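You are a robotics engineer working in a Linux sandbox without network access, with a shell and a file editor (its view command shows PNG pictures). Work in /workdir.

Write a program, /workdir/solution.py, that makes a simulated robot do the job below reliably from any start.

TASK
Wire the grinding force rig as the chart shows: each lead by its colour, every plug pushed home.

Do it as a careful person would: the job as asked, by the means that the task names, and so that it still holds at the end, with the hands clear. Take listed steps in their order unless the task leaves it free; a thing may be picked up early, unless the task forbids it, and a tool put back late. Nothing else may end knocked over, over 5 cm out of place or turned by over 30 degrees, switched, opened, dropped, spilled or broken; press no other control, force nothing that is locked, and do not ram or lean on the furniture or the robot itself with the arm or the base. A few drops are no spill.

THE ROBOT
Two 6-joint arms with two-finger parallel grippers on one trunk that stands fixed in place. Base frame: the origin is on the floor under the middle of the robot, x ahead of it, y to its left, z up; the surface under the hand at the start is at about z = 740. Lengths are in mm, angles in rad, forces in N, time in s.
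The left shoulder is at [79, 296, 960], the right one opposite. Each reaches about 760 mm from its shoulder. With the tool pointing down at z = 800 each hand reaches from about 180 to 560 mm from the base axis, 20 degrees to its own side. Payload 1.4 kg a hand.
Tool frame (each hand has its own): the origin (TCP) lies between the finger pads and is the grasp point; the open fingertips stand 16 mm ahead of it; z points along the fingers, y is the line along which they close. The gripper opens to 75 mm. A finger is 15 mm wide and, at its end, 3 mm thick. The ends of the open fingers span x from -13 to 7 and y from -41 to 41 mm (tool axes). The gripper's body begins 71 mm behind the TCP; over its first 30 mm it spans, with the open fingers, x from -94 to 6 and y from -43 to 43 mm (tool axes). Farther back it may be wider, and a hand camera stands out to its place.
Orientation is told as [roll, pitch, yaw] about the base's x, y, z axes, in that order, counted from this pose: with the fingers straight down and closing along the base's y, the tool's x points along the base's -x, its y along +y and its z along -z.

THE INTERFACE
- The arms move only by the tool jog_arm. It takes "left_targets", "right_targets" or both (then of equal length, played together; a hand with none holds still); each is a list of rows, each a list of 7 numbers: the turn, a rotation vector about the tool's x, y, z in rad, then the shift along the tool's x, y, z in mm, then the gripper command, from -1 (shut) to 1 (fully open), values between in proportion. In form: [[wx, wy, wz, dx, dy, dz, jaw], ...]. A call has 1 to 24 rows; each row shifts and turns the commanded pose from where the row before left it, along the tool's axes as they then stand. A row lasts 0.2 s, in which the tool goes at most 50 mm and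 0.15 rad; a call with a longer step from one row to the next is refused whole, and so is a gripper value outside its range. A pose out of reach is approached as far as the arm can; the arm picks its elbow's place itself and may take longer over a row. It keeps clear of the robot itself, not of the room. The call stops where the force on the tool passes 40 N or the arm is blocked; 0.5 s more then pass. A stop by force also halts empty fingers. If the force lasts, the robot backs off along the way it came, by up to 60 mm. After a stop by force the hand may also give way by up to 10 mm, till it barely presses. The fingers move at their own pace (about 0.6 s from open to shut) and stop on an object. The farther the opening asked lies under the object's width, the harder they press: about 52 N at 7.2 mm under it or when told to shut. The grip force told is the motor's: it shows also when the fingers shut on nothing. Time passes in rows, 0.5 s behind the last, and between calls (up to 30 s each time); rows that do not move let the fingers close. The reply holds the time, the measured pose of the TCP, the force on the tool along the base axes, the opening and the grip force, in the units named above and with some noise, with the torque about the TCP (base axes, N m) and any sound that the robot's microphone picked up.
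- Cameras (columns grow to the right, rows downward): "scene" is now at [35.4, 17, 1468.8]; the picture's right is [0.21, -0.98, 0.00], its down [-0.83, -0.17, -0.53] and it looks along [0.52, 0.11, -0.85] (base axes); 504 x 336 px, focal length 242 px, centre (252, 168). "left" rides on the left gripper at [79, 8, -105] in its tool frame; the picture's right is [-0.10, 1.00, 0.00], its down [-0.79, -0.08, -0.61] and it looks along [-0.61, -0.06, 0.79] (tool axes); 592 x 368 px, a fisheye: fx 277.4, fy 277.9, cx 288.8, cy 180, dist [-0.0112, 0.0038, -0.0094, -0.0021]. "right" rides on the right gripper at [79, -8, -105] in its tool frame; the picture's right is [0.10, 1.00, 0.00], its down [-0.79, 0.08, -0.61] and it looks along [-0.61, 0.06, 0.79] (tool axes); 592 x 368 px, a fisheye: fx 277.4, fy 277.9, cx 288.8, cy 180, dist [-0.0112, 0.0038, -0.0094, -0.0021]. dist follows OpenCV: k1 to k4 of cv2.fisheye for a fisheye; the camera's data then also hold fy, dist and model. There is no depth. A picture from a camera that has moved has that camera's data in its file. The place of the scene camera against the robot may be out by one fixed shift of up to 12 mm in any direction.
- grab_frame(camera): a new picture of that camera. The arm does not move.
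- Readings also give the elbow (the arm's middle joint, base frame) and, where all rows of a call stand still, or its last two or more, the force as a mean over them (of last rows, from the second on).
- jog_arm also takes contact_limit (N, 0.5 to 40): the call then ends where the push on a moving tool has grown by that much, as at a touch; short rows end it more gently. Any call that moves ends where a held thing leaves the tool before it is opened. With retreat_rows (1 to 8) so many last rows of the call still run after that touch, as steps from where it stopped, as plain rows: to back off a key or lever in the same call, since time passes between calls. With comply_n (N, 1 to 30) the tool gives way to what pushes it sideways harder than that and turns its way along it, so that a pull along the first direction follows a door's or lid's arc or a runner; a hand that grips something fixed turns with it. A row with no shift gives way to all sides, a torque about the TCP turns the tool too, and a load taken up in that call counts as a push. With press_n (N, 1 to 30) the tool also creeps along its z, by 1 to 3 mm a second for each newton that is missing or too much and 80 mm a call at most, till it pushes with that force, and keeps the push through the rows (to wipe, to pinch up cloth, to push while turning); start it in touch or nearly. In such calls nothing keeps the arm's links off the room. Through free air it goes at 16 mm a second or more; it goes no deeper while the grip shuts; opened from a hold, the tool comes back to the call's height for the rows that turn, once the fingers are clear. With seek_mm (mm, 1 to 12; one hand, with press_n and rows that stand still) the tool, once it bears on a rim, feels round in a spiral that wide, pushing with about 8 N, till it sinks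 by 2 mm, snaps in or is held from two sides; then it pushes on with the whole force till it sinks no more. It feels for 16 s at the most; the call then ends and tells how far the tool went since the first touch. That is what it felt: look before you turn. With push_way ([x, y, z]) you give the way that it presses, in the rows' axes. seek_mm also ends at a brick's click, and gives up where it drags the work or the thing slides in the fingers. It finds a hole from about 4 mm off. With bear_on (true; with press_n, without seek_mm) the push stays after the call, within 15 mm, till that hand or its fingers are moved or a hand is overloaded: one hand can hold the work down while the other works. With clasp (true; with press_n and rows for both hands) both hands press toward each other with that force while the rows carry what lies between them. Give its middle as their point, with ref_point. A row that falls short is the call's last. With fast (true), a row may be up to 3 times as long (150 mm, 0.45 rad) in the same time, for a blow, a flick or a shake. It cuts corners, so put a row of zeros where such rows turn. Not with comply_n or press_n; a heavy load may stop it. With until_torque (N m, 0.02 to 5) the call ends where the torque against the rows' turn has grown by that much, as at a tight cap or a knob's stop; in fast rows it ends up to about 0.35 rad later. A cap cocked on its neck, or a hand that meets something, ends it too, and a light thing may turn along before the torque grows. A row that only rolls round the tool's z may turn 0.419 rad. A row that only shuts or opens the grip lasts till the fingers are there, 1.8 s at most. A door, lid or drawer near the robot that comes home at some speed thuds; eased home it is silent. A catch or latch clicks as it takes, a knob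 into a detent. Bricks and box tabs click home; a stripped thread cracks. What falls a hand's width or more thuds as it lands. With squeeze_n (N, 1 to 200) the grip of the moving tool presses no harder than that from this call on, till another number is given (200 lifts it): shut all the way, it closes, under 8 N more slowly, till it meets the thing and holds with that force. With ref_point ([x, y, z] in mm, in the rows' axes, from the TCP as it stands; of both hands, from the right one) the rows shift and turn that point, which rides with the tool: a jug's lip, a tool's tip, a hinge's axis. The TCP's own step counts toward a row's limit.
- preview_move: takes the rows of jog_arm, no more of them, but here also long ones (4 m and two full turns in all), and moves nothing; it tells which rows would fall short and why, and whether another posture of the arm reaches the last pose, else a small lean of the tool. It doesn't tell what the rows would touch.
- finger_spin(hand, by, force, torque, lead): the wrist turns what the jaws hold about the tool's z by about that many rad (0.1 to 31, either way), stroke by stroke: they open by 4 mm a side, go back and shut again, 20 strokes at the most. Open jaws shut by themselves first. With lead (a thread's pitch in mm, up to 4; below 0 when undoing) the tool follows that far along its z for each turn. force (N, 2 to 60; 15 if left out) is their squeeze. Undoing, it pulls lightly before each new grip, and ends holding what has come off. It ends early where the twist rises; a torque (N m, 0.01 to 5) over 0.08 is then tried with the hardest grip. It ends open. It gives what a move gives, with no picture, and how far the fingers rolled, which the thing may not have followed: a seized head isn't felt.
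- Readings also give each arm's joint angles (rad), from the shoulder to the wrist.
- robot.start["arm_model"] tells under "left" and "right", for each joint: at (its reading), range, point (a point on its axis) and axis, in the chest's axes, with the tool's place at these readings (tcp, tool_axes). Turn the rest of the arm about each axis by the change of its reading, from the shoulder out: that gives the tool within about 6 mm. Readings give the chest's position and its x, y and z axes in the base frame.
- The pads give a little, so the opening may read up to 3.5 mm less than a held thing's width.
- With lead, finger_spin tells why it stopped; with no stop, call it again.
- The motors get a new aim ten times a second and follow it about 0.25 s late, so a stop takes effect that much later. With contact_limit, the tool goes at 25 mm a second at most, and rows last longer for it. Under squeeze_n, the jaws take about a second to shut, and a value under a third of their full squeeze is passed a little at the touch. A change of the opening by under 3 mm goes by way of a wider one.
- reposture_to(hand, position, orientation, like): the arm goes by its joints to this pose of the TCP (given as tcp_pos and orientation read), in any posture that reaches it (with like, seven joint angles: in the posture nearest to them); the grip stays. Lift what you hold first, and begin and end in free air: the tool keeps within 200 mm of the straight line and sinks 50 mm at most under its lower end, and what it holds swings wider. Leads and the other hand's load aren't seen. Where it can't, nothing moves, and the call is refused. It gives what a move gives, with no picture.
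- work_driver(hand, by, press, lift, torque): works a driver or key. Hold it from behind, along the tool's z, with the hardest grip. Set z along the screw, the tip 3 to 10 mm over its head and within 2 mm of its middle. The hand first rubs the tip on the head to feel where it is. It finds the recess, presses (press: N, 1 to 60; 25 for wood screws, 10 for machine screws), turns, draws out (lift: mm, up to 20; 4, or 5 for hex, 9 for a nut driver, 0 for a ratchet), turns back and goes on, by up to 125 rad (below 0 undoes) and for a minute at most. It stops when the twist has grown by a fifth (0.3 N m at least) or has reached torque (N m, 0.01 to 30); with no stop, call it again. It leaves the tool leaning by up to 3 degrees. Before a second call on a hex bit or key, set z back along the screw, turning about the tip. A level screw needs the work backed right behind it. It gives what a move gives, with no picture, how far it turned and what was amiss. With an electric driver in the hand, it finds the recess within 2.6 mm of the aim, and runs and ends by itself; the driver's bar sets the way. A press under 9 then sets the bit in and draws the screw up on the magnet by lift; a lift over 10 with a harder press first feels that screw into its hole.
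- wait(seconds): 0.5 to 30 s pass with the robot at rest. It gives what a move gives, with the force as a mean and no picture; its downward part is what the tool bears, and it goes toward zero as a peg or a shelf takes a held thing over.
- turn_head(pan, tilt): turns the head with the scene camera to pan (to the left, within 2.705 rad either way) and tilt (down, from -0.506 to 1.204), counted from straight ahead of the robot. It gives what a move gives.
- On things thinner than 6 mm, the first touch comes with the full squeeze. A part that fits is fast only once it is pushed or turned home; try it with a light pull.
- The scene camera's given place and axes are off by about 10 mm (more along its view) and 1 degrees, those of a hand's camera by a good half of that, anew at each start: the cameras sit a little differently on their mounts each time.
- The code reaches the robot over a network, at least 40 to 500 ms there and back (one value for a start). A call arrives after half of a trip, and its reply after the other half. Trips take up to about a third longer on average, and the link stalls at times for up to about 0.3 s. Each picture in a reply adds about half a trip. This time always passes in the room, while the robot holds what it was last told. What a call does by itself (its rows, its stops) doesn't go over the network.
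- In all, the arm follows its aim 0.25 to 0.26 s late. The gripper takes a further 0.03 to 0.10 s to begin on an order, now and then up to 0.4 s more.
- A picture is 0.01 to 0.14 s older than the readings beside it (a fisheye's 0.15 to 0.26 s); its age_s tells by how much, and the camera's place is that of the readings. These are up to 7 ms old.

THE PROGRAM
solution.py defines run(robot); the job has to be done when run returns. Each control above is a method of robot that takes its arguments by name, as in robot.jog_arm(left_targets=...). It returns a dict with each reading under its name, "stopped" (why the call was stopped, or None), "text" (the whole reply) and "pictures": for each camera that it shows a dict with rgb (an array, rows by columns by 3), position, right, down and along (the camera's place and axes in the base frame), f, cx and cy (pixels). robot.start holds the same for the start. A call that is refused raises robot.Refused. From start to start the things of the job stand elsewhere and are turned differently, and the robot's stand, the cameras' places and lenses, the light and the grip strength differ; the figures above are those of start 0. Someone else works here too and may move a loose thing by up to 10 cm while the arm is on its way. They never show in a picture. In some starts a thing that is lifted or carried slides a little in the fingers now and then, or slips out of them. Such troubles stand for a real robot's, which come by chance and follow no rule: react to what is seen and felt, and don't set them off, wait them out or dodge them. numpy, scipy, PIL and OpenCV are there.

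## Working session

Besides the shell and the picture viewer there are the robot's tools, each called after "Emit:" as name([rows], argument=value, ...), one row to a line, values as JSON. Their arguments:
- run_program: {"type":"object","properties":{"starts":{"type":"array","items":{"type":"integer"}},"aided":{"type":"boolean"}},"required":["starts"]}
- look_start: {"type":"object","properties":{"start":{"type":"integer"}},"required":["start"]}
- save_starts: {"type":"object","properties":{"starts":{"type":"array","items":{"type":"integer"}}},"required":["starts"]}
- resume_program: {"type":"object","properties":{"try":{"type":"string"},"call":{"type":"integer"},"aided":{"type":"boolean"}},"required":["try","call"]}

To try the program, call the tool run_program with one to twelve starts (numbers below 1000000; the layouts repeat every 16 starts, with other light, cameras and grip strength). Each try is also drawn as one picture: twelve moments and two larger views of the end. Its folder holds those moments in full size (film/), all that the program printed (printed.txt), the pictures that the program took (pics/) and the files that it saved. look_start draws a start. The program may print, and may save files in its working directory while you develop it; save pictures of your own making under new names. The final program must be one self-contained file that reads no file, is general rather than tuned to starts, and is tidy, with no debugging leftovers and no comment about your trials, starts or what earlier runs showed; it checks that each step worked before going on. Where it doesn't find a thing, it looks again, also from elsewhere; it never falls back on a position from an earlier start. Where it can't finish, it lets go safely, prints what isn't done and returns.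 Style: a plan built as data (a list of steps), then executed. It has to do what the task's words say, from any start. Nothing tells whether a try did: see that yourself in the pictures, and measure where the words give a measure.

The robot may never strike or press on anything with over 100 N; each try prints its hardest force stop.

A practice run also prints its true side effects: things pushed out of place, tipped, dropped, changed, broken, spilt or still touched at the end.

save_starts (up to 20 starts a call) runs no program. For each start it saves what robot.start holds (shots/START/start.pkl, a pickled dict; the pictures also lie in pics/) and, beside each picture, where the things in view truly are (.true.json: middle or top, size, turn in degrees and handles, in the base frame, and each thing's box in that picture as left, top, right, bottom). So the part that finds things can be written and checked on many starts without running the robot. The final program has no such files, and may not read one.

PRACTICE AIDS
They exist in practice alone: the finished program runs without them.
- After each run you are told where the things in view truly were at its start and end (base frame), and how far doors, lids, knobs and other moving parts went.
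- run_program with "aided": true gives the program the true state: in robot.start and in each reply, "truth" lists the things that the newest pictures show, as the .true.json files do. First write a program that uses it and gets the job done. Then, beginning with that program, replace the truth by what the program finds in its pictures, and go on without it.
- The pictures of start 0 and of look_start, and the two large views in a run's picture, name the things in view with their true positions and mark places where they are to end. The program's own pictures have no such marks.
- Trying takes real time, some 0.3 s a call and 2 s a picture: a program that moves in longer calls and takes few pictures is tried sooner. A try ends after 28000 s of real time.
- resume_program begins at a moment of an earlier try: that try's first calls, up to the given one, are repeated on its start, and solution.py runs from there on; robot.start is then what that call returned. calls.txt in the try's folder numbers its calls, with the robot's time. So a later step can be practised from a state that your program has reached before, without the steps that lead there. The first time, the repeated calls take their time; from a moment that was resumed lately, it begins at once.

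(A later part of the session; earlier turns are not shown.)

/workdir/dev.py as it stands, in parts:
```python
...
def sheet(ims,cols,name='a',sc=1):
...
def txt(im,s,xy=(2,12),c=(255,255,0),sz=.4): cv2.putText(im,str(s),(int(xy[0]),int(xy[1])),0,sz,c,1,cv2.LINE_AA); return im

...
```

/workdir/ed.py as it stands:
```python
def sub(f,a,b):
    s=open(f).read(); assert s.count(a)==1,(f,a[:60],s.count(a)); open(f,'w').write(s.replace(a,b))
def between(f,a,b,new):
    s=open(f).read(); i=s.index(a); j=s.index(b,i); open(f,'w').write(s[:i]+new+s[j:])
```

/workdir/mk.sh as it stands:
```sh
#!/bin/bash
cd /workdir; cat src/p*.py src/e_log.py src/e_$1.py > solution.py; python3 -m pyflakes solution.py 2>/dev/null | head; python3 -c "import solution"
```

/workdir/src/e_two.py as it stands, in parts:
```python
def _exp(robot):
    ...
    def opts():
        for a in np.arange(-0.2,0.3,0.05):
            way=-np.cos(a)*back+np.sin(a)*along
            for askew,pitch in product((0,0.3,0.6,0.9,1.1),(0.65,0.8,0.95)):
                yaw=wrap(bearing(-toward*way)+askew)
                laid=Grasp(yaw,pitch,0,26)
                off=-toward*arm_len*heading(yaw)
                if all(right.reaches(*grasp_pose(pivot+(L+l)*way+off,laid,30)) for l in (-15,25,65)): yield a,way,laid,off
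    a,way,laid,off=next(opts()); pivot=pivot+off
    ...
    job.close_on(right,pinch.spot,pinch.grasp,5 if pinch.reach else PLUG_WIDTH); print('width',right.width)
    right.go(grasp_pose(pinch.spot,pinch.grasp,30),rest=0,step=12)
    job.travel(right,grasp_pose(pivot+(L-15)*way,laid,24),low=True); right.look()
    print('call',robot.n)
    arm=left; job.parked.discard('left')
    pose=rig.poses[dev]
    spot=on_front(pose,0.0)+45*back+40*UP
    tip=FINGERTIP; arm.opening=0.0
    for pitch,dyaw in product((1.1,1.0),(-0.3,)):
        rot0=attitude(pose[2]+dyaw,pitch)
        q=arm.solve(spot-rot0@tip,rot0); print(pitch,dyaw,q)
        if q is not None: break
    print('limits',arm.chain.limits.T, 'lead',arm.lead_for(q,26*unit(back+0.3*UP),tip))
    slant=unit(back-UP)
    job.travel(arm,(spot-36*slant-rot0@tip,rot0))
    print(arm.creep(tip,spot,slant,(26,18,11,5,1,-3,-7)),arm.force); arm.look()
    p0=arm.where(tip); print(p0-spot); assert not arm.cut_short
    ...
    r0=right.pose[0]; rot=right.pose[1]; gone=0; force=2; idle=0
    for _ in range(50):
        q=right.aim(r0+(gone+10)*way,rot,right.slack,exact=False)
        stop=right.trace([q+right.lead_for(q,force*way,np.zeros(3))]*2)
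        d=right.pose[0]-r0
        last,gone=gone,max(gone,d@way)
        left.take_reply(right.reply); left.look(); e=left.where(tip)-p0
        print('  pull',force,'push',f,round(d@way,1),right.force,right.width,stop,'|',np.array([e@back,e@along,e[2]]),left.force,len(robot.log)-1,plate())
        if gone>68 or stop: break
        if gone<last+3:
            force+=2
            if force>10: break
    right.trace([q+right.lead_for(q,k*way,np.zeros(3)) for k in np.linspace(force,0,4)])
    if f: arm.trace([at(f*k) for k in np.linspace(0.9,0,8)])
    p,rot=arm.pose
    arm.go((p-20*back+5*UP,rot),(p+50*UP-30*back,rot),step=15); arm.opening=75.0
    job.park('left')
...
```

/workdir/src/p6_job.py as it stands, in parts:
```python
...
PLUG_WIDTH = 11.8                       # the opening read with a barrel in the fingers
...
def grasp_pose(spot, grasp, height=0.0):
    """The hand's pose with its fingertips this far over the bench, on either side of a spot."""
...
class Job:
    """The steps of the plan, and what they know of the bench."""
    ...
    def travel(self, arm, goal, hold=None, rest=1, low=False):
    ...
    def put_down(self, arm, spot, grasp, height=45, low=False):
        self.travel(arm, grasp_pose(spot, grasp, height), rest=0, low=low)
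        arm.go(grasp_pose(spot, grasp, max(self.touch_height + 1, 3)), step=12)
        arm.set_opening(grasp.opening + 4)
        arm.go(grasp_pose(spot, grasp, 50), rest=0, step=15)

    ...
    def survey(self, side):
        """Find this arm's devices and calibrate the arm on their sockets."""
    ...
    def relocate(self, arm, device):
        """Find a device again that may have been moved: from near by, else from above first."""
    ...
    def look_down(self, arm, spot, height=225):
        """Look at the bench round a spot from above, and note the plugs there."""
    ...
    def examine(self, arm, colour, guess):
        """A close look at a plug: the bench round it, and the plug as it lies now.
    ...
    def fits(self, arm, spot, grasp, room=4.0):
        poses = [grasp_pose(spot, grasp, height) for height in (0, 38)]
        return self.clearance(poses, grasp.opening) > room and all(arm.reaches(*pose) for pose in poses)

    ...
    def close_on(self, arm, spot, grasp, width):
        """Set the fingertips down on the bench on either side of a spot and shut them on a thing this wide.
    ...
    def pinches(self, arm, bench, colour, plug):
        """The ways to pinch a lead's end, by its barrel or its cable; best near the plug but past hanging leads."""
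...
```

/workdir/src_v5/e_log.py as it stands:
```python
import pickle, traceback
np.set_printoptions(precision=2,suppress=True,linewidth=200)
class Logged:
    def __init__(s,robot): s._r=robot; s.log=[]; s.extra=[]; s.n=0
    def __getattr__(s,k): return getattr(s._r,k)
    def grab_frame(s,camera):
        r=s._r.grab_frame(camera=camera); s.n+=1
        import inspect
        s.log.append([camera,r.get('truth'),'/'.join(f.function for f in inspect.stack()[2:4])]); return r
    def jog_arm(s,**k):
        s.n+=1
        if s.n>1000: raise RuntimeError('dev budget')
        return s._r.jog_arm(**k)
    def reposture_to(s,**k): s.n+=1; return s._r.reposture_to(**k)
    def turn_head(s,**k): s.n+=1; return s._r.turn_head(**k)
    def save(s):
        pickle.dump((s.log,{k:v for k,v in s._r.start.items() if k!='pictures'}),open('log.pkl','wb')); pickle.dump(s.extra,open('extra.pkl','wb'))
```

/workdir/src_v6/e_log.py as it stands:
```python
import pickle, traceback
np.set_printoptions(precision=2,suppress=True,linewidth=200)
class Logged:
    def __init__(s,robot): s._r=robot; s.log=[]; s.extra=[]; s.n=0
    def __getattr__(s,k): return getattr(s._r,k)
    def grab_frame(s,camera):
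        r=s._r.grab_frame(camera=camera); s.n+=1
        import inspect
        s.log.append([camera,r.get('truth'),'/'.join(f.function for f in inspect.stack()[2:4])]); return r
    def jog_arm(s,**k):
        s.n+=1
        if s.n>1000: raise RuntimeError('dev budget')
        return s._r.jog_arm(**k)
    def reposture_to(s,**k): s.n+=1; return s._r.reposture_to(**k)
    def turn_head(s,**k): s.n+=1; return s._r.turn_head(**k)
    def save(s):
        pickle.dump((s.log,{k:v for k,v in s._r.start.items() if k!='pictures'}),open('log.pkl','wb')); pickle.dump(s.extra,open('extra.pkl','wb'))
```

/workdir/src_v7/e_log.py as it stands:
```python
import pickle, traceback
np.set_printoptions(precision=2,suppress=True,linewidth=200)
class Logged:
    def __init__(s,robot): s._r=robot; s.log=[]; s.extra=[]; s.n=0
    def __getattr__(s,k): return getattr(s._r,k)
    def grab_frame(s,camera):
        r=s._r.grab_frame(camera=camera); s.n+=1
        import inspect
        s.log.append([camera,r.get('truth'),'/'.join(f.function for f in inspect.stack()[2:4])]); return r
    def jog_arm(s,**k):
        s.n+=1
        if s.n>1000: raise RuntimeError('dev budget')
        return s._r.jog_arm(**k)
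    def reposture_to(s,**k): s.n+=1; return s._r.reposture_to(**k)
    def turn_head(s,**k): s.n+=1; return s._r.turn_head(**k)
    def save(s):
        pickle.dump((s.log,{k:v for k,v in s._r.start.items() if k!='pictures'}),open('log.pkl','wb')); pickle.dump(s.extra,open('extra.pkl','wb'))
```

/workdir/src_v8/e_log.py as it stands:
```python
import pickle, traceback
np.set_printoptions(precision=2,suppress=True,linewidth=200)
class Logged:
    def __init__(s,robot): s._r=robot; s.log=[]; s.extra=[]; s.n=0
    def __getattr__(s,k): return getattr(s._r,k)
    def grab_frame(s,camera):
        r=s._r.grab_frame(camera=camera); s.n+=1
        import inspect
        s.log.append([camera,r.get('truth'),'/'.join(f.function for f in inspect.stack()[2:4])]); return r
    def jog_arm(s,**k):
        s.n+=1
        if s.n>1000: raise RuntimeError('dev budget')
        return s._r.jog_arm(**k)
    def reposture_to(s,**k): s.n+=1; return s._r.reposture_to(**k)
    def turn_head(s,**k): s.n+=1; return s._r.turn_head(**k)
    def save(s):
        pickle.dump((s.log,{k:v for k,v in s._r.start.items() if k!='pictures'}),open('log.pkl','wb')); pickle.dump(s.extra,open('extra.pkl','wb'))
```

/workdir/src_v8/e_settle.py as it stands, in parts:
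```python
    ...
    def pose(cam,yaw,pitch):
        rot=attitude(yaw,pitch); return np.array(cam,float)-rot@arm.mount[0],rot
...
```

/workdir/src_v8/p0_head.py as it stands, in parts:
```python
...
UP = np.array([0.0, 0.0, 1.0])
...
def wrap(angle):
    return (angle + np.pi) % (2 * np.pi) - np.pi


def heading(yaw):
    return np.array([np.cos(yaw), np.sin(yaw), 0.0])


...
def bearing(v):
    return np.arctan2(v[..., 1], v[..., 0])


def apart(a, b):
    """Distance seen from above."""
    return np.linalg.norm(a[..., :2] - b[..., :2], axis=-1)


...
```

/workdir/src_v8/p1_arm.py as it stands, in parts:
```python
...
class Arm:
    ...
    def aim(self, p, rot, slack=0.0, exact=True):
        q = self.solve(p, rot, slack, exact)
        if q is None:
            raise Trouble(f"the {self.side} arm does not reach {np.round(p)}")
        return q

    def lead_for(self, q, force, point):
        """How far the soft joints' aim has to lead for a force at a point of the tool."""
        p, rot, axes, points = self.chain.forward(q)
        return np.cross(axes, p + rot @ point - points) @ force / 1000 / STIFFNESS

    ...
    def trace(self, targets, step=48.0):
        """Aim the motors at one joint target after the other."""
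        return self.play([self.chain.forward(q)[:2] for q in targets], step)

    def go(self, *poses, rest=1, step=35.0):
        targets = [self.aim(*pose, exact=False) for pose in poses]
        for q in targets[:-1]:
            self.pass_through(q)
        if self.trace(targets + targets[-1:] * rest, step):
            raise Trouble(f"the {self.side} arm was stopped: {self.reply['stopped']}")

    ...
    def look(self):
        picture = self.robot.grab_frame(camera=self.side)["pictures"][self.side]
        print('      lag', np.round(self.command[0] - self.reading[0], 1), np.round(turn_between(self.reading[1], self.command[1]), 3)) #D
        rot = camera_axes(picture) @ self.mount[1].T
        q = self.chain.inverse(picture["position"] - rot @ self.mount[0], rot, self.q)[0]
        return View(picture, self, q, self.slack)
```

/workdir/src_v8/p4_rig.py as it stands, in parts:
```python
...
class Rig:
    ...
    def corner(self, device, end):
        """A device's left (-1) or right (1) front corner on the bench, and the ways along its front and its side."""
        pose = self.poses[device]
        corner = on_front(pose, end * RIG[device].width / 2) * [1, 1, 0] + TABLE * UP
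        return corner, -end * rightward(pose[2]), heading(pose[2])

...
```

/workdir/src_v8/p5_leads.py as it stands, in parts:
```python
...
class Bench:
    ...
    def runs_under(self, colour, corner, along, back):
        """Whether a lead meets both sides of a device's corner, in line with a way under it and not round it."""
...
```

```bash
cd /workdir && cat > src/e_one.py <<'E'
def _exp(robot):
    job=Job(robot); job.survey('left'); rig=job.rig; dev='force plate'; colour='red'
    arm=job.arms['left']
    first=rig.poses[dev].copy(); corner,along,back=c0=rig.corner(dev,-1)
    job.look_down(arm,np.array([430.,100,746]))
    bench,plug=job.examine(arm,colour,min(job.loose[colour],key=lambda p:p.centre[1]))
    P=sorted(job.pinches(arm,bench,colour,plug),key=lambda p:p.cost); print(plug,*P[:8],sep='\n')
    pivot=corner+40*along+6*UP
    def opts():
        for pinch in P:
            L=apart(pinch.spot,pivot)
            for a in (-1.0,-0.85,-1.15):
                way=-np.cos(a)*back+np.sin(a)*along
                spin=wrap(bearing(way)-pinch.yaw); laid=pinch.grasp._replace(yaw=pinch.grasp.yaw+spin,roll=0)
                if abs(laid.yaw)<2 and all(job.fits(arm,pivot+(L+l)*way,laid) for l in (-20,40,90)): yield pinch,L,way,laid,spin
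    pinch,L,way,laid,spin=next(opts()); print(pinch,L,way,laid,spin)
    arm.opening=pinch.grasp.opening
    job.travel(arm,grasp_pose(pinch.spot,pinch.grasp,45),rest=0)
    job.close_on(arm,pinch.spot,pinch.grasp,5 if pinch.reach else PLUG_WIDTH); print('width',arm.width)
    arm.go(grasp_pose(pinch.spot,pinch.grasp,25),rest=0,step=12)
    b0=bearing(pinch.spot-pivot); b1=b0+wrap(bearing(way)-b0)
    arm.go(*[grasp_pose(pivot+(L-25)*heading(b0+(b1-b0)*k),laid._replace(yaw=pinch.grasp.yaw+spin*k),20) for k in (0.25,0.5,0.75,1)],step=15); arm.look()
    print('call',robot.n)
    def plate(): return [(t['centre'],t['yaw'],t['tilt']) for t in robot.log[-1][1] or [] if t['name'] in('force plate',)]+[t['centre'] for t in robot.log[-1][1] or [] if t['name']=='red plug']
    r0,rot=arm.pose; gone=0; force=2
    for _ in range(50):
        q=arm.aim(r0+(gone+6)*way,rot,arm.slack,exact=False)
        stop=arm.trace([q+arm.lead_for(q,force*way,np.zeros(3))]*2)
        d=arm.pose[0]-r0
        last,gone=gone,max(gone,d@way)
        arm.look()
        print('  pull',force,round(d@way,1),d-(d@way)*way,arm.force,round(-arm.force@way,1),arm.width,stop,len(robot.log)-1,plate())
        if gone>115 or stop: break
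        if gone<last+1.5:
            force+=1.5
            if force>14.5: break
    if not stop: arm.trace([q+arm.lead_for(q,k*way,np.zeros(3)) for k in np.linspace(force,0,4)])
    job.put_down(arm,pivot+(L+gone-50)*way,laid,20,low=True)
    job.relocate(arm,dev)
    c=rig.corner(dev,-1)[0]-c0[0]
    u=job.look_down(arm,rig.corner(dev,-1)[0]+6*UP).runs_under('red',*rig.corner(dev,-1))
    print('DONE',u,'pose',rig.poses[dev]-first,'corner',c@c0[1],c@c0[2],'pic',len(robot.log)-1)
def run(robot):
    robot=Logged(robot); import sys; robot.out=sys.stdout;  sys.stdout=open('trace.txt','w',buffering=1)
    try: _exp(robot)
    except Exception: traceback.print_exc()
    robot.save(); sys.stdout=robot.out
E
./mk.sh one
```

```text
(no output)
```

Emit:
run_program(starts=[4], aided=true)

```text
start 4: the program ran to its end; ended at 48 s after 34 calls; force stops 0; side effects: fr red b is still touched; picture: runs/077_start4/film.png
truly, at the start (base frame, mm): red lead middle [523.0, 335.0, 742.0]; red plug middle [565.0, 536.0, 746.0], turned -11.0 degrees; red plug middle [481.0, 135.0, 746.0], turned -12.0 degrees; green lead middle [419.0, 265.0, 742.0]; green plug middle [420.0, 469.0, 746.0], turned 0.0 degrees; green plug middle [418.0, 60.0, 746.0], turned 0.0 degrees; blue lead middle [354.0, 337.0, 742.0]; blue plug middle [392.0, 538.0, 746.0], turned -11.0 degrees; blue plug middle [315.0, 136.0, 746.0], turned -11.0 degrees; white lead middle [350.0, -122.0, 742.0]; white plug middle [343.0, 22.0, 746.0], turned 3.0 degrees; white plug middle [358.0, -267.0, 746.0], turned 3.0 degrees; yellow lead middle [385.0, -54.0, 742.0]; yellow plug middle [375.0, 90.0, 746.0], turned 4.0 degrees; yellow plug middle [394.0, -199.0, 746.0], turned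 4.0 degrees; logger middle [576.0, -83.0, 782.0], turned -87.0 degrees
truly, at the end (base frame, mm): red lead middle [521.0, 336.0, 748.0]; red plug middle [565.0, 536.0, 746.0], turned -11.0 degrees; red plug middle [475.0, 138.0, 766.0], turned -10.0 degrees; green lead middle [419.0, 265.0, 742.0]; green plug middle [418.0, 60.0, 746.0], turned 0.0 degrees; blue lead middle [354.0, 337.0, 742.0]; blue plug middle [315.0, 136.0, 746.0], turned -11.0 degrees; white lead middle [350.0, -122.0, 742.0]; white plug middle [343.0, 22.0, 746.0], turned 3.0 degrees; white plug middle [358.0, -267.0, 746.0], turned 3.0 degrees; yellow lead middle [385.0, -54.0, 742.0]; yellow plug middle [375.0, 90.0, 746.0], turned 4.0 degrees; yellow plug middle [394.0, -199.0, 746.0], turned 4.0 degrees; amplifier middle [618.0, 122.0, 782.0], turned -91.0 degrees; logger middle [576.0, -83.0, 782.0], turned -87.0 degrees; force plate middle [607.0, 388.0, 790.0], turned -56.0 degrees
Traceback (most recent call last):
  File "solution.py", line 1764, in run
    try: _exp(robot)
         ~~~~^^^^^^^
  File "solution.py", line 1741, in _exp
    arm.go(*[grasp_pose(pivot+(L-25)*heading(b0+(b1-b0)*k),laid._replace(yaw=pinch.grasp.yaw+spin*k),20) for k in (0.25,0.5,0.75,1)],step=15); arm.look()
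    ~~~~~~^^^^^^^^^^^^^^^^^^^^^^^^^^^^^^^^^^^^^^^^^^^^^^^^^^^^^^^^^^^^^^^^^^^^^^^^^^^^^^^^^^^^^^^^^^^^^^^^^^^^^^^^^^^^^^^^^^^^^^^^^^^^^^^^^^^
  File "solution.py", line 271, in go
    targets = [self.aim(*pose, exact=False) for pose in poses]
               ~~~~~~~~^^^^^^^^^^^^^^^^^^^^
  File "solution.py", line 235, in aim
    raise Trouble(f"the {self.side} arm does not reach {np.round(p)}")
<run_path>.Trouble: the left arm does not reach [295. 388. 776.]
```

```bash
cd /workdir && cp solution_v8.py solution.py; grep -v "   lag" runs/077_start4/trace.txt | cut -c1-260
```

```text
left 8 14 [0.37 0.48 0.5  0.64] {'force plate': array([560.61, 355.62,   0.58]), 'amplifier': array([526.55, 121.67,  -0.01])}
Plug(centre=array([480.44, 134.58, 746.  ]), yaw=np.float64(-1.7519226963473382), score=np.float32(0.7431412), covered=np.False_)
Pinch(cost=np.float64(10.5), spot=array([480.44, 134.58, 746.  ]), yaw=np.float64(-1.7519226963473382), reach=0.0, grasp=Grasp(yaw=np.float64(-1.7519226963473382), pitch=0.0, roll=0.15, opening=26, floor=740.0))
Pinch(cost=np.float64(21.0), spot=array([480.44, 134.58, 746.  ]), yaw=np.float64(-1.7519226963473382), reach=0.0, grasp=Grasp(yaw=np.float64(1.3896699572424547), pitch=0.0, roll=-0.3, opening=26, floor=740.0))
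Pinch(cost=np.float64(33.25), spot=array([486.5 , 183.07, 746.  ]), yaw=np.float64(-1.6034861669138243), reach=49.0, grasp=Grasp(yaw=np.float64(-1.6034861669138243), pitch=0.0, roll=0.3, opening=28, floor=740.0))
Pinch(cost=np.float64(33.25), spot=array([486.5 , 183.07, 746.  ]), yaw=np.float64(-1.6034861669138243), reach=49.0, grasp=Grasp(yaw=np.float64(1.5381064866759688), pitch=0.0, roll=-0.3, opening=28, floor=740.0))
Pinch(cost=np.float64(36.25), spot=array([487.29, 195.02, 746.  ]), yaw=np.float64(-1.6034861669138243), reach=61.0, grasp=Grasp(yaw=np.float64(-1.6034861669138243), pitch=0.0, roll=0.3, opening=28, floor=740.0))
Pinch(cost=np.float64(36.25), spot=array([487.29, 195.02, 746.  ]), yaw=np.float64(-1.6034861669138243), reach=61.0, grasp=Grasp(yaw=np.float64(1.5381064866759688), pitch=0.0, roll=-0.3, opening=28, floor=740.0))
Pinch(cost=np.float64(39.25), spot=array([487.29, 207.02, 746.  ]), yaw=np.float64(-1.5707963267948966), reach=73.0, grasp=Grasp(yaw=np.float64(-1.5707963267948966), pitch=0.0, roll=0.3, opening=28, floor=740.0))
Pinch(cost=np.float64(39.25), spot=array([487.29, 207.02, 746.  ]), yaw=np.float64(-1.5707963267948966), reach=73.0, grasp=Grasp(yaw=np.float64(1.5707963267948966), pitch=0.0, roll=-0.3, opening=28, floor=740.0))
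Pinch(cost=np.float64(21.0), spot=array([480.44, 134.58, 746.  ]), yaw=np.float64(-1.7519226963473382), reach=0.0, grasp=Grasp(yaw=np.float64(1.3896699572424547), pitch=0.0, roll=-0.3, opening=26, floor=740.0)) 264.64650085631433 [-0.91  0.41 -0.  ] Grasp(yaw=
   down 0 0 1.5 -2 [-3.5  1.3  4.6] [ 3.74  1.23 -6.31] 0.3
   down 0 0 0.8 -2 [-5.1  2.4  6.1] [ 1.77  0.56 -9.04] 0.3
width 12.6
```

```bash
cd /workdir && python3 - <<'E'
from ed import *
f='src/e_one.py'
sub(f,"pivot+(L-25)*heading(b0+(b1-b0)*k)","pivot+(L-r)*heading(b0+(b1-b0)*k)")
sub(f,"for k in (0.25,0.5,0.75,1)]","for k,r in ((0.25,50),(0.5,75),(0.75,70),(1,25))]")
E
./mk.sh one
```

```text
(no output)
```

Emit:
run_program(starts=[4], aided=true)

```text
start 4: the program ran to its end; ended at 104 s after 108 calls; force stops 0; side effects: none; picture: runs/078_start4/film.png
truly, at the start (base frame, mm): red lead middle [523.0, 335.0, 742.0]; red plug middle [565.0, 536.0, 746.0], turned -11.0 degrees; red plug middle [481.0, 135.0, 746.0], turned -12.0 degrees; green lead middle [419.0, 265.0, 742.0]; green plug middle [420.0, 469.0, 746.0], turned 0.0 degrees; green plug middle [418.0, 60.0, 746.0], turned 0.0 degrees; blue lead middle [354.0, 337.0, 742.0]; blue plug middle [392.0, 538.0, 746.0], turned -11.0 degrees; blue plug middle [315.0, 136.0, 746.0], turned -11.0 degrees; white lead middle [350.0, -122.0, 742.0]; white plug middle [343.0, 22.0, 746.0], turned 3.0 degrees; white plug middle [358.0, -267.0, 746.0], turned 3.0 degrees; yellow lead middle [385.0, -54.0, 742.0]; yellow plug middle [375.0, 90.0, 746.0], turned 4.0 degrees; yellow plug middle [394.0, -199.0, 746.0], turned 4.0 degrees; logger middle [576.0, -83.0, 782.0], turned -87.0 degrees
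truly, at the end (base frame, mm): red lead middle [467.0, 468.0, 746.0]; red plug middle [565.0, 536.0, 746.0], turned -12.0 degrees; green lead middle [414.0, 271.0, 742.0]; green plug middle [413.0, 478.0, 746.0], turned -5.0 degrees; green plug middle [418.0, 65.0, 746.0], turned -2.0 degrees; blue lead middle [354.0, 337.0, 742.0]; blue plug middle [392.0, 538.0, 746.0], turned -11.0 degrees; blue plug middle [315.0, 136.0, 746.0], turned -11.0 degrees; white lead middle [350.0, -122.0, 742.0]; white plug middle [343.0, 22.0, 746.0], turned 3.0 degrees; white plug middle [358.0, -267.0, 746.0], turned 3.0 degrees; yellow lead middle [385.0, -54.0, 742.0]; yellow plug middle [375.0, 90.0, 746.0], turned 4.0 degrees; yellow plug middle [394.0, -199.0, 746.0], turned 4.0 degrees; force plate middle [606.0, 388.0, 790.0], turned -56.0 degrees; amplifier middle [618.0, 122.0, 782.0], turned -91.0 degrees
```

```bash
cd /workdir && cp solution_v8.py solution.py; grep -v "   lag" runs/078_start4/trace.txt | cut -c1-260 | tail -n +11
```

```text
Pinch(cost=np.float64(28.0), spot=array([480.75, 134.84, 746.  ]), yaw=np.float64(-1.7640310689183742), reach=0.0, grasp=Grasp(yaw=np.float64(1.3775615846714189), pitch=0.35, roll=-0.3, opening=26, floor=740.0)) 264.1729051527271 [-0.91  0.41 -0.  ] Grasp(yaw=
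   down 0 0 2.0 -2 [-5.   1.7  5.3] [ 4.24  2.19 -7.87] 1.1
   down 0 0 0.4 -2 [-1.3 -0.5  7.3] [ -5.39   7.07 -13.93] 1.1
width 12.2
call 37
  pull 2 7.4 [ 0.06  0.13 -0.68] [ 2.3 -0.9 -0.4] 2.5 12.2 None 11 [([607.0, 388.0, 790.0], -56.0, 1), [565.0, 536.0, 746.0], [317.0, 494.0, 759.0]]
  pull 2 11.9 [-0.28 -0.62 -1.88] [ 2.8 -1.   0.1] 3.0 12.2 None 12 [([607.0, 388.0, 790.0], -56.0, 1), [565.0, 536.0, 746.0], [313.0, 494.0, 758.0]]
  pull 2 14.2 [-0.31 -0.69 -1.97] [ 4.1 -0.9 -0.7] 4.1 12.2 None 13 [([607.0, 388.0, 790.0], -56.0, 1), [565.0, 536.0, 746.0], [311.0, 495.0, 758.0]]
  pull 2 15.6 [-0.2  -0.44 -1.85] [ 3.1 -0.4 -0.2] 3.0 12.2 None 14 [([607.0, 388.0, 790.0], -56.0, 1), [565.0, 536.0, 746.0], [311.0, 496.0, 758.0]]
  pull 3.5 18.3 [-0.54 -1.2  -2.29] [ 4.7 -0.1 -1. ] 4.3 12.2 None 15 [([607.0, 388.0, 790.0], -56.0, 1), [565.0, 536.0, 746.0], [308.0, 496.0, 758.0]]
  pull 3.5 20.4 [-0.12 -0.27 -2.21] [ 5.3 -0.4 -2. ] 5.0 12.2 None 16 [([607.0, 388.0, 790.0], -56.0, 1), [565.0, 536.0, 746.0], [306.0, 498.0, 758.0]]
  pull 3.5 21.7 [-0.08 -0.19 -2.31] [ 4.7 -2.1 -0.6] 5.1 12.2 None 17 [([607.0, 388.0, 790.0], -56.0, 1), [565.0, 536.0, 746.0], [305.0, 499.0, 758.0]]
  pull 5.0 25.2 [-0.24 -0.53 -2.16] [ 6.1 -1.7 -0.7] 6.3 12.2 None 18 [([607.0, 388.0, 790.0], -56.0, 1), [565.0, 536.0, 746.0], [303.0, 500.0, 758.0]]
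  pull 5.0 26.2 [ 0.11  0.24 -1.89] [ 6.4 -1.4 -1.7] 6.4 12.2 None 19 [([607.0, 388.0, 790.0], -56.0, 1), [565.0, 536.0, 746.0], [302.0, 501.0, 758.0]]
  pull 6.5 27.9 [ 0.05  0.11 -1.68] [ 7.  -2.  -2.3] 7.2 12.2 None 20 [([607.0, 388.0, 790.0], -56.0, 1), [565.0, 536.0, 746.0], [301.0, 501.0, 758.0]]
  pull 6.5 30.1 [ 0.58  1.29 -1.69] [ 8.2 -1.7 -1.3] 8.2 12.2 None 21 [([607.0, 388.0, 790.0], -56.0, 1), [565.0, 536.0, 746.0], [300.0, 503.0, 758.0]]
  pull 6.5 31.7 [ 0.96  2.11 -1.7 ] [ 8.1 -2.5 -0.2] 8.4 12.2 None 22 [([607.0, 388.0, 790.0], -56.0, 1), [565.0, 536.0, 746.0], [299.0, 505.0, 758.0]]
  pull 6.5 32.6 [ 1.24  2.73 -1.24] [ 8.8 -2.8 -2.8] 9.2 12.2 None 23 [([607.0, 388.0, 790.0], -56.0, 1), [565.0, 536.0, 746.0], [299.0, 506.0, 759.0]]
  pull 8.0 34.6 [ 0.9   1.99 -0.73] [ 6.7 -2.9 -1.6] 7.3 12.2 None 24 [([607.0, 388.0, 790.0], -56.0, 1), [565.0, 536.0, 746.0], [297.0, 506.0, 759.0]]
  pull 8.0 36.6 [ 1.27  2.81 -0.78] [ 8.7 -1.9 -2. ] 8.7 12.2 None 25 [([607.0, 388.0, 790.0], -56.0, 1), [565.0, 536.0, 746.0], [295.0, 507.0, 759.0]]
  pull 8.0 37.9 [ 1.53  3.38 -0.65] [ 9.6 -3.1 -2.2] 10.0 12.2 None 26 [([607.0, 388.0, 790.0], -56.0, 1), [565.0, 536.0, 746.0], [295.0, 508.0, 759.0]]
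  pull 9.5 40.2 [ 1.7   3.75 -0.67] [10.9 -2.9 -1.3] 11.1 12.2 None 27 [([607.0, 388.0, 790.0], -56.0, 1), [565.0, 536.0, 746.0], [293.0, 509.0, 759.0]]
  pull 9.5 42.1 [ 1.9   4.19 -0.84] [ 9.5 -3.2 -0.8] 10.0 12.2 None 28 [([607.0, 388.0, 790.0], -56.0, 1), [565.0, 536.0, 746.0], [291.0, 511.0, 759.0]]
  pull 9.5 44.2 [ 1.85  4.09 -1.29] [ 9.9 -3.1 -1.9] 10.3 12.2 None 29 [([606.0, 388.0, 790.0], -56.0, 1), [565.0, 536.0, 746.0], [290.0, 511.0, 759.0]]
  pull 9.5 45.5 [ 1.69  3.72 -1.11] [ 9.5 -3.3 -1.8] 10.0 12.2 None 30 [([607.0, 388.0, 790.0], -56.0, 1), [565.0, 536.0, 746.0], [288.0, 512.0, 759.0]]
  pull 11.0 48.3 [ 1.62  3.58 -0.87] [10.2 -4.  -1.7] 10.9 12.2 None 31 [([606.0, 388.0, 790.0], -56.0, 1), [565.0, 536.0, 746.0], [286.0, 513.0, 759.0]]
  pull 11.0 49.8 [ 1.67  3.69 -0.67] [11.5 -4.3 -1.9] 12.2 12.2 None 32 [([606.0, 388.0, 790.0], -56.0, 1), [565.0, 536.0, 746.0], [285.0, 513.0, 759.0]]
  pull 11.0 51.5 [ 1.23  2.71 -0.79] [11.5 -4.5 -1.5] 12.3 12.2 None 33 [([606.0, 388.0, 790.0], -56.0, 1), [565.0, 536.0, 746.0], [283.0, 513.0, 759.0]]
  pull 11.0 52.2 [ 1.25  2.75 -0.79] [11.8 -5.1 -1.9] 12.9 12.2 None 34 [([606.0, 388.0, 790.0], -56.0, 1), [565.0, 536.0, 746.0], [282.0, 513.0, 759.0]]
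  pull 12.5 54.5 [ 0.37  0.82 -0.91] [12.  -4.8 -1.2] 12.9 12.2 None 35 [([606.0, 388.0, 790.0], -56.0, 1), [565.0, 536.0, 746.0], [279.0, 512.0, 759.0]]
  pull 12.5 55.9 [ 0.78  1.71 -1.08] [12.9 -4.7 -1.5] 13.7 12.2 None 36 [([606.0, 388.0, 790.0], -56.0, 1), [565.0, 536.0, 746.0], [278.0, 513.0, 758.0]]
  pull 14.0 58.4 [ 1.15  2.54 -1.05] [14.1 -5.4 -1.8] 15.1 12.2 None 37 [([606.0, 388.0, 790.0], -56.0, 1), [565.0, 536.0, 746.0], [276.0, 514.0, 758.0]]
  pull 14.0 60.6 [ 1.27  2.8  -1.09] [13.5 -5.3 -1. ] 14.5 12.2 None 38 [([606.0, 388.0, 790.0], -56.0, 1), [565.0, 536.0, 746.0], [275.0, 516.0, 759.0]]
  pull 14.0 62.0 [ 1.32  2.92 -1.03] [14.5 -6.4 -1.4] 15.8 12.2 None 39 [([606.0, 388.0, 790.0], -56.0, 1), [565.0, 536.0, 746.0], [273.0, 516.0, 759.0]]
   relocate force plate
   moved [0.69 1.16 0.01]
DONE False pose [0.69 1.16 0.01] corner -0.5988892737614296 0.6332974712281358 pic 43
```

```bash
cd /workdir && python3 - <<'E'
from dev import *
fs=sorted(glob.glob('/workdir/runs/078_start4/pics/*_left.png'))[1:]
ims=[txt(np.ascontiguousarray(cv2.imread(fs[k])[::-1,::-1,::-1])[40:300,120:480].copy(),k) for k in (10,18,25,30,35,39,41,42,43)]
sheet(ims,3,sc=1.3)
E
```

```text
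(no output)
```

View /workdir/v/a.png

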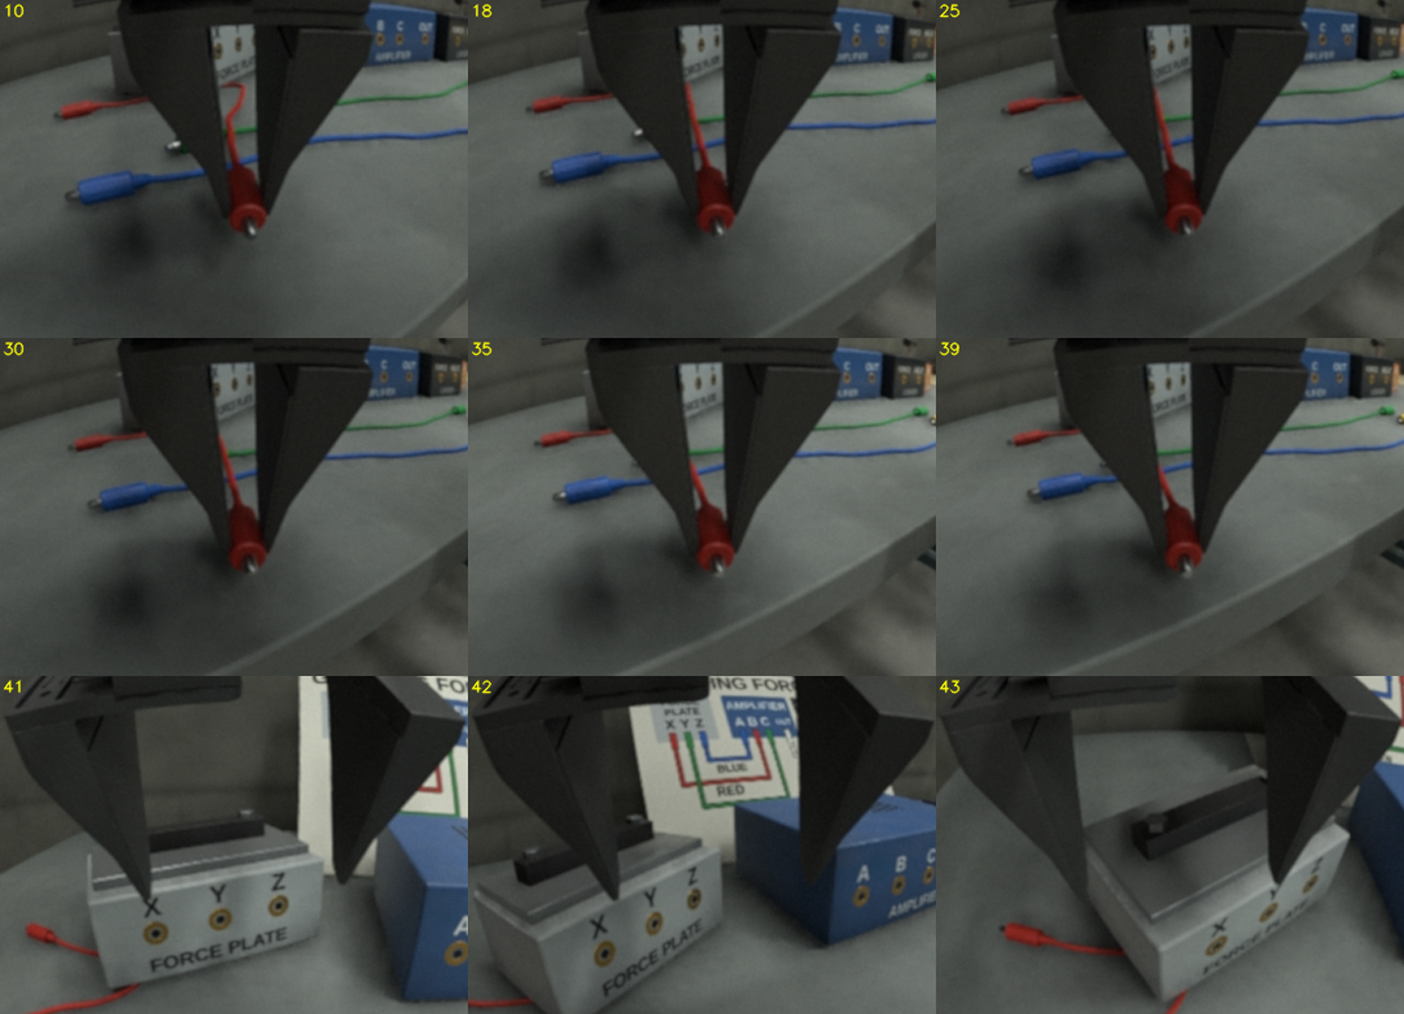

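```bash
cd /workdir && python3 - <<'E'
from ed import *
f='src/e_one.py'
sub(f,"if force>14.5: break","if force>24: break")
sub(f,"gone=0; force=2","gone=0; force=4")
sub(f,"if gone<last+1.5:\n            force+=1.5","if gone<last+(6 if force<12 else 3):\n            force+=2 if force<12 else 1")
sub(f,"if gone>115","if gone>120")
E
./mk.sh one
```

```text
(no output)
```

Emit:
run_program(starts=[4], aided=true)

```text
start 4: the program ran to its end; ended at 97 s after 96 calls; force stops 0; side effects: none; picture: runs/079_start4/film.png
truly, at the start (base frame, mm): red lead middle [523.0, 335.0, 742.0]; red plug middle [565.0, 536.0, 746.0], turned -11.0 degrees; red plug middle [481.0, 135.0, 746.0], turned -12.0 degrees; green lead middle [419.0, 265.0, 742.0]; green plug middle [420.0, 469.0, 746.0], turned 0.0 degrees; green plug middle [418.0, 60.0, 746.0], turned 0.0 degrees; blue lead middle [354.0, 337.0, 742.0]; blue plug middle [392.0, 538.0, 746.0], turned -11.0 degrees; blue plug middle [315.0, 136.0, 746.0], turned -11.0 degrees; white lead middle [350.0, -122.0, 742.0]; white plug middle [343.0, 22.0, 746.0], turned 3.0 degrees; white plug middle [358.0, -267.0, 746.0], turned 3.0 degrees; yellow lead middle [385.0, -54.0, 742.0]; yellow plug middle [375.0, 90.0, 746.0], turned 4.0 degrees; yellow plug middle [394.0, -199.0, 746.0], turned 4.0 degrees; logger middle [576.0, -83.0, 782.0], turned -87.0 degrees
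truly, at the end (base frame, mm): red lead middle [460.0, 464.0, 746.0]; red plug middle [565.0, 536.0, 746.0], turned -12.0 degrees; green lead middle [410.0, 293.0, 742.0]; green plug middle [403.0, 499.0, 746.0], turned 0.0 degrees; green plug middle [418.0, 87.0, 746.0], turned 1.0 degrees; blue lead middle [354.0, 337.0, 742.0]; blue plug middle [392.0, 538.0, 746.0], turned -11.0 degrees; blue plug middle [315.0, 136.0, 746.0], turned -11.0 degrees; white lead middle [350.0, -122.0, 742.0]; white plug middle [343.0, 22.0, 746.0], turned 3.0 degrees; white plug middle [358.0, -267.0, 746.0], turned 3.0 degrees; yellow lead middle [385.0, -54.0, 742.0]; yellow plug middle [375.0, 90.0, 746.0], turned 4.0 degrees; yellow plug middle [394.0, -199.0, 746.0], turned 4.0 degrees; force plate middle [606.0, 388.0, 790.0], turned -56.0 degrees; amplifier middle [618.0, 122.0, 782.0], turned -91.0 degrees
```

```bash
cd /workdir && cp solution_v8.py solution.py; grep -v "   lag" runs/079_start4/trace.txt | cut -c1-260 | tail -n +11
```

```text
Pinch(cost=np.float64(21.0), spot=array([479.67, 134.71, 746.  ]), yaw=np.float64(-1.76018520014264), reach=0.0, grasp=Grasp(yaw=np.float64(1.381407453447153), pitch=0.0, roll=-0.3, opening=26, floor=740.0)) 264.6360728571638 [-0.91  0.41 -0.  ] Grasp(yaw=np.f
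   down 0 0 1.7 -2 [-4.1  1.1  3.7] [ 3.4   1.52 -6.53] 0.4
   down 0 0 0.9 -2 [-3.9  1.3  5.6] [ 2.36  0.92 -8.23] 0.4
width 12.6
call 37
  pull 4 13.0 [-1.19 -2.7  -0.57] [ 2.5 -1.6 -0.5] 2.9 12.6 None 11 [([607.0, 388.0, 790.0], -56.0, 1), [565.0, 536.0, 746.0], [311.0, 492.0, 758.0]]
  pull 4 19.9 [-0.69 -1.55 -3.23] [ 5.  -0.6  0.1] 4.8 12.6 None 12 [([607.0, 388.0, 790.0], -56.0, 1), [565.0, 536.0, 746.0], [306.0, 497.0, 755.0]]
  pull 4 22.7 [ 0.34  0.76 -2.95] [ 4.7 -0.6 -0.2] 4.5 12.6 None 13 [([607.0, 388.0, 790.0], -56.0, 1), [565.0, 536.0, 746.0], [305.0, 499.0, 756.0]]
  pull 6 26.7 [ 0.26  0.6  -3.14] [ 8.1 -2.4  0.4] 8.4 12.6 None 14 [([607.0, 388.0, 790.0], -56.0, 1), [565.0, 536.0, 746.0], [302.0, 500.0, 756.0]]
  pull 8 32.1 [-0.29 -0.65 -2.85] [ 7.2 -3.2 -0.8] 7.9 12.6 None 15 [([607.0, 388.0, 790.0], -56.0, 1), [565.0, 536.0, 746.0], [297.0, 501.0, 756.0]]
  pull 10 37.8 [-0.2  -0.44 -3.03] [10.5 -3.3 -1.2] 10.9 12.6 None 16 [([607.0, 388.0, 790.0], -56.0, 1), [565.0, 536.0, 746.0], [292.0, 503.0, 755.0]]
  pull 12 45.2 [-0.05 -0.11 -3.05] [11.1 -4.1 -0.9] 11.8 12.6 None 17 [([607.0, 388.0, 790.0], -56.0, 1), [565.0, 536.0, 746.0], [286.0, 506.0, 755.0]]
  pull 12 48.8 [ 1.28  2.89 -2.24] [11.5 -4.6 -0.7] 12.4 12.6 None 18 [([607.0, 388.0, 790.0], -56.0, 1), [565.0, 536.0, 746.0], [284.0, 511.0, 756.0]]
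  pull 12 51.1 [ 2.21  4.98 -2.45] [13.4 -4.7 -1.2] 14.2 12.6 None 19 [([607.0, 388.0, 790.0], -56.0, 1), [565.0, 536.0, 746.0], [283.0, 513.0, 756.0]]
  pull 13 54.1 [ 2.59  5.84 -1.35] [12.2 -4.9 -1.9] 13.1 12.6 None 20 [([607.0, 388.0, 790.0], -56.0, 1), [565.0, 536.0, 746.0], [281.0, 515.0, 757.0]]
  pull 14 57.0 [ 2.48  5.59 -1.7 ] [13.9 -6.3 -1.4] 15.3 12.6 None 21 [([607.0, 388.0, 790.0], -56.0, 1), [565.0, 536.0, 746.0], [279.0, 516.0, 756.0]]
  pull 15 60.9 [ 2.77  6.25 -0.74] [13.3 -6.  -1.4] 14.6 12.6 None 22 [([606.0, 388.0, 790.0], -56.0, 1), [565.0, 536.0, 746.0], [276.0, 518.0, 757.0]]
  pull 15 63.0 [ 3.57  8.05 -0.95] [15.  -5.2 -1.7] 15.8 12.6 None 23 [([606.0, 388.0, 790.0], -56.0, 1), [565.0, 536.0, 746.0], [275.0, 521.0, 757.0]]
  pull 16 66.5 [ 2.91  6.56 -1.63] [14.1 -4.  -0.7] 14.5 12.6 None 24 [([606.0, 388.0, 790.0], -56.0, 1), [565.0, 536.0, 746.0], [271.0, 521.0, 756.0]]
  pull 16 67.6 [ 3.81  8.6  -1.37] [15.5 -5.5 -1.9] 16.4 12.6 None 25 [([606.0, 388.0, 790.0], -56.0, 1), [565.0, 536.0, 746.0], [271.0, 523.0, 756.0]]
  pull 17 68.7 [ 4.49 10.14 -1.1 ] [17.2 -6.  -1.5] 18.2 12.6 None 26 [([606.0, 388.0, 790.0], -56.0, 1), [565.0, 536.0, 746.0], [271.0, 525.0, 757.0]]
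  pull 18 69.8 [ 4.51 10.18 -0.83] [16.8 -7.5 -1.8] 18.4 12.6 None 27 [([606.0, 388.0, 790.0], -56.0, 1), [565.0, 536.0, 746.0], [271.0, 525.0, 757.0]]
  pull 19 70.6 [ 4.92 11.1  -0.64] [18.5 -8.  -1.5] 20.2 12.6 None 28 [([606.0, 388.0, 790.0], -56.0, 1), [565.0, 536.0, 746.0], [271.0, 526.0, 757.0]]
  pull 20 71.7 [ 5.3  11.97 -0.73] [19.4 -7.2 -2.2] 20.7 12.6 None 29 [([606.0, 388.0, 790.0], -56.0, 1), [565.0, 536.0, 746.0], [270.0, 527.0, 757.0]]
  pull 21 72.3 [ 5.29 11.94 -0.33] [19.7 -8.2 -1.1] 21.3 12.6 None 30 [([606.0, 388.0, 790.0], -56.0, 1), [565.0, 536.0, 746.0], [270.0, 527.0, 757.0]]
  pull 22 73.2 [ 5.5  12.42 -0.44] [21.1 -7.1 -2. ] 22.2 12.6 None 31 [([606.0, 388.0, 790.0], -56.0, 1), [565.0, 536.0, 746.0], [270.0, 527.0, 757.0]]
  pull 23 74.7 [ 4.82 10.88 -1.18] [21.4 -7.6 -1.9] 22.6 12.6 None 32 [([606.0, 388.0, 790.0], -56.0, 1), [565.0, 536.0, 746.0], [269.0, 528.0, 757.0]]
  pull 24 75.6 [ 5.68 12.83 -0.36] [22.3 -8.9 -1.8] 24.0 12.6 None 33 [([606.0, 388.0, 790.0], -56.0, 1), [565.0, 536.0, 746.0], [269.0, 529.0, 757.0]]
   relocate force plate
   moved [-0.17  0.9  -0.  ]
DONE False pose [-0.17  0.9  -0.  ] corner -0.8491867743199021 0.4037408440001757 pic 37
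```

```bash
cd /workdir && python3 - <<'E'
from dev import *
fs=sorted(glob.glob('/workdir/runs/079_start4/pics/*_left.png'))[1:]
ims=[txt(np.ascontiguousarray(cv2.imread(fs[k])[::-1,::-1,::-1]).copy(),k) for k in (33,34,35,37)]
sheet(ims,2,sc=1.2)
E
```

```text
(no output)
```

View /workdir/v/a.png

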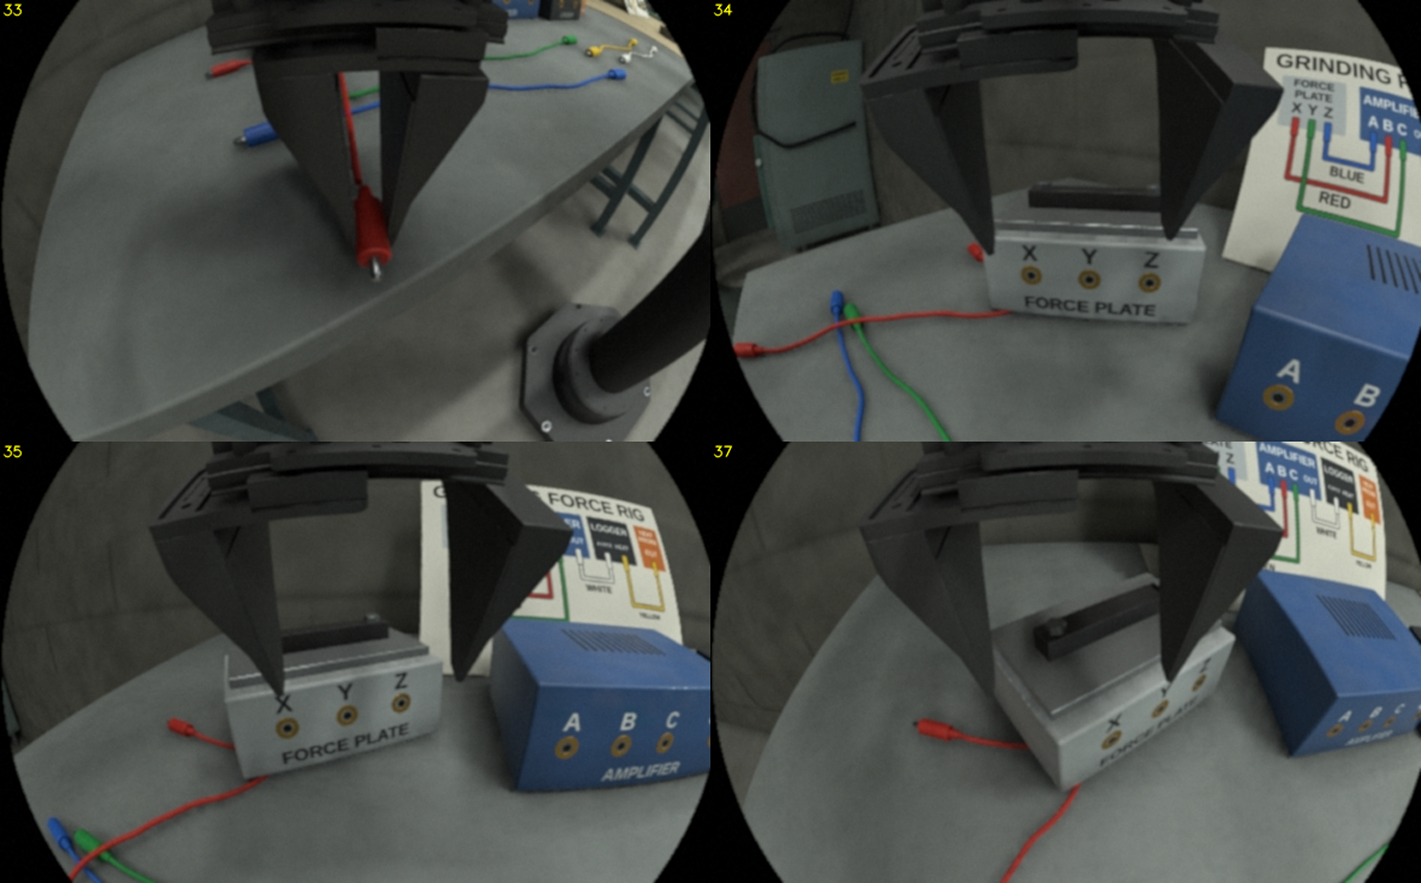

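```bash
cd /workdir && python3 - <<'E'
from ed import *
f='src/e_two.py'
sub(f,"product((1.1,1.0),(-0.3,))","product((1.2,1.1),(-0.05,))")
sub(f,"np.arange(-0.2,0.3,0.05)","np.arange(-0.05,0.3,0.05)")
sub(f,"if gone>68 or stop: break","if gone>100 or stop: break")
sub(f,"for l in (-15,25,65)","for l in (-15,25,85)")
E
./mk.sh two
```

```text
(no output)
```

Emit:
run_program(starts=[4], aided=true)

```text
start 4: the program ran to its end; ended at 98 s after 66 calls; force stops 0; side effects: fr red b is still touched; picture: runs/080_start4/film.png
truly, at the start (base frame, mm): red lead middle [523.0, 335.0, 742.0]; red plug middle [565.0, 536.0, 746.0], turned -11.0 degrees; red plug middle [481.0, 135.0, 746.0], turned -12.0 degrees; green lead middle [419.0, 265.0, 742.0]; green plug middle [420.0, 469.0, 746.0], turned 0.0 degrees; green plug middle [418.0, 60.0, 746.0], turned 0.0 degrees; blue lead middle [354.0, 337.0, 742.0]; blue plug middle [392.0, 538.0, 746.0], turned -11.0 degrees; blue plug middle [315.0, 136.0, 746.0], turned -11.0 degrees; white lead middle [350.0, -122.0, 742.0]; white plug middle [343.0, 22.0, 746.0], turned 3.0 degrees; white plug middle [358.0, -267.0, 746.0], turned 3.0 degrees; yellow lead middle [385.0, -54.0, 742.0]; yellow plug middle [375.0, 90.0, 746.0], turned 4.0 degrees; yellow plug middle [394.0, -199.0, 746.0], turned 4.0 degrees; logger middle [576.0, -83.0, 782.0], turned -87.0 degrees
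truly, at the end (base frame, mm): red lead middle [482.0, 374.0, 749.0]; red plug middle [565.0, 536.0, 746.0], turned -12.0 degrees; red plug middle [345.0, 250.0, 770.0], turned -6.0 degrees; green lead middle [419.0, 265.0, 742.0]; green plug middle [420.0, 469.0, 746.0], turned 0.0 degrees; blue lead middle [354.0, 337.0, 742.0]; blue plug middle [315.0, 136.0, 746.0], turned -11.0 degrees; white plug middle [343.0, 22.0, 746.0], turned 3.0 degrees; white plug middle [358.0, -267.0, 746.0], turned 3.0 degrees; force plate middle [607.0, 388.0, 790.0], turned -56.0 degrees; amplifier middle [618.0, 122.0, 782.0], turned -91.0 degrees; wiring chart middle [835.0, 103.0, 873.0], turned -91.0 degrees; logger middle [576.0, -83.0, 782.0], turned -87.0 degrees
Traceback (most recent call last):
  File "solution.py", line 1800, in run
    try: _exp(robot)
         ~~~~^^^^^^^
  File "solution.py", line 1764, in _exp
    p0=arm.where(tip); print(p0-spot); assert not arm.cut_short
                                              ^^^^^^^^^^^^^^^^^
AssertionError
```

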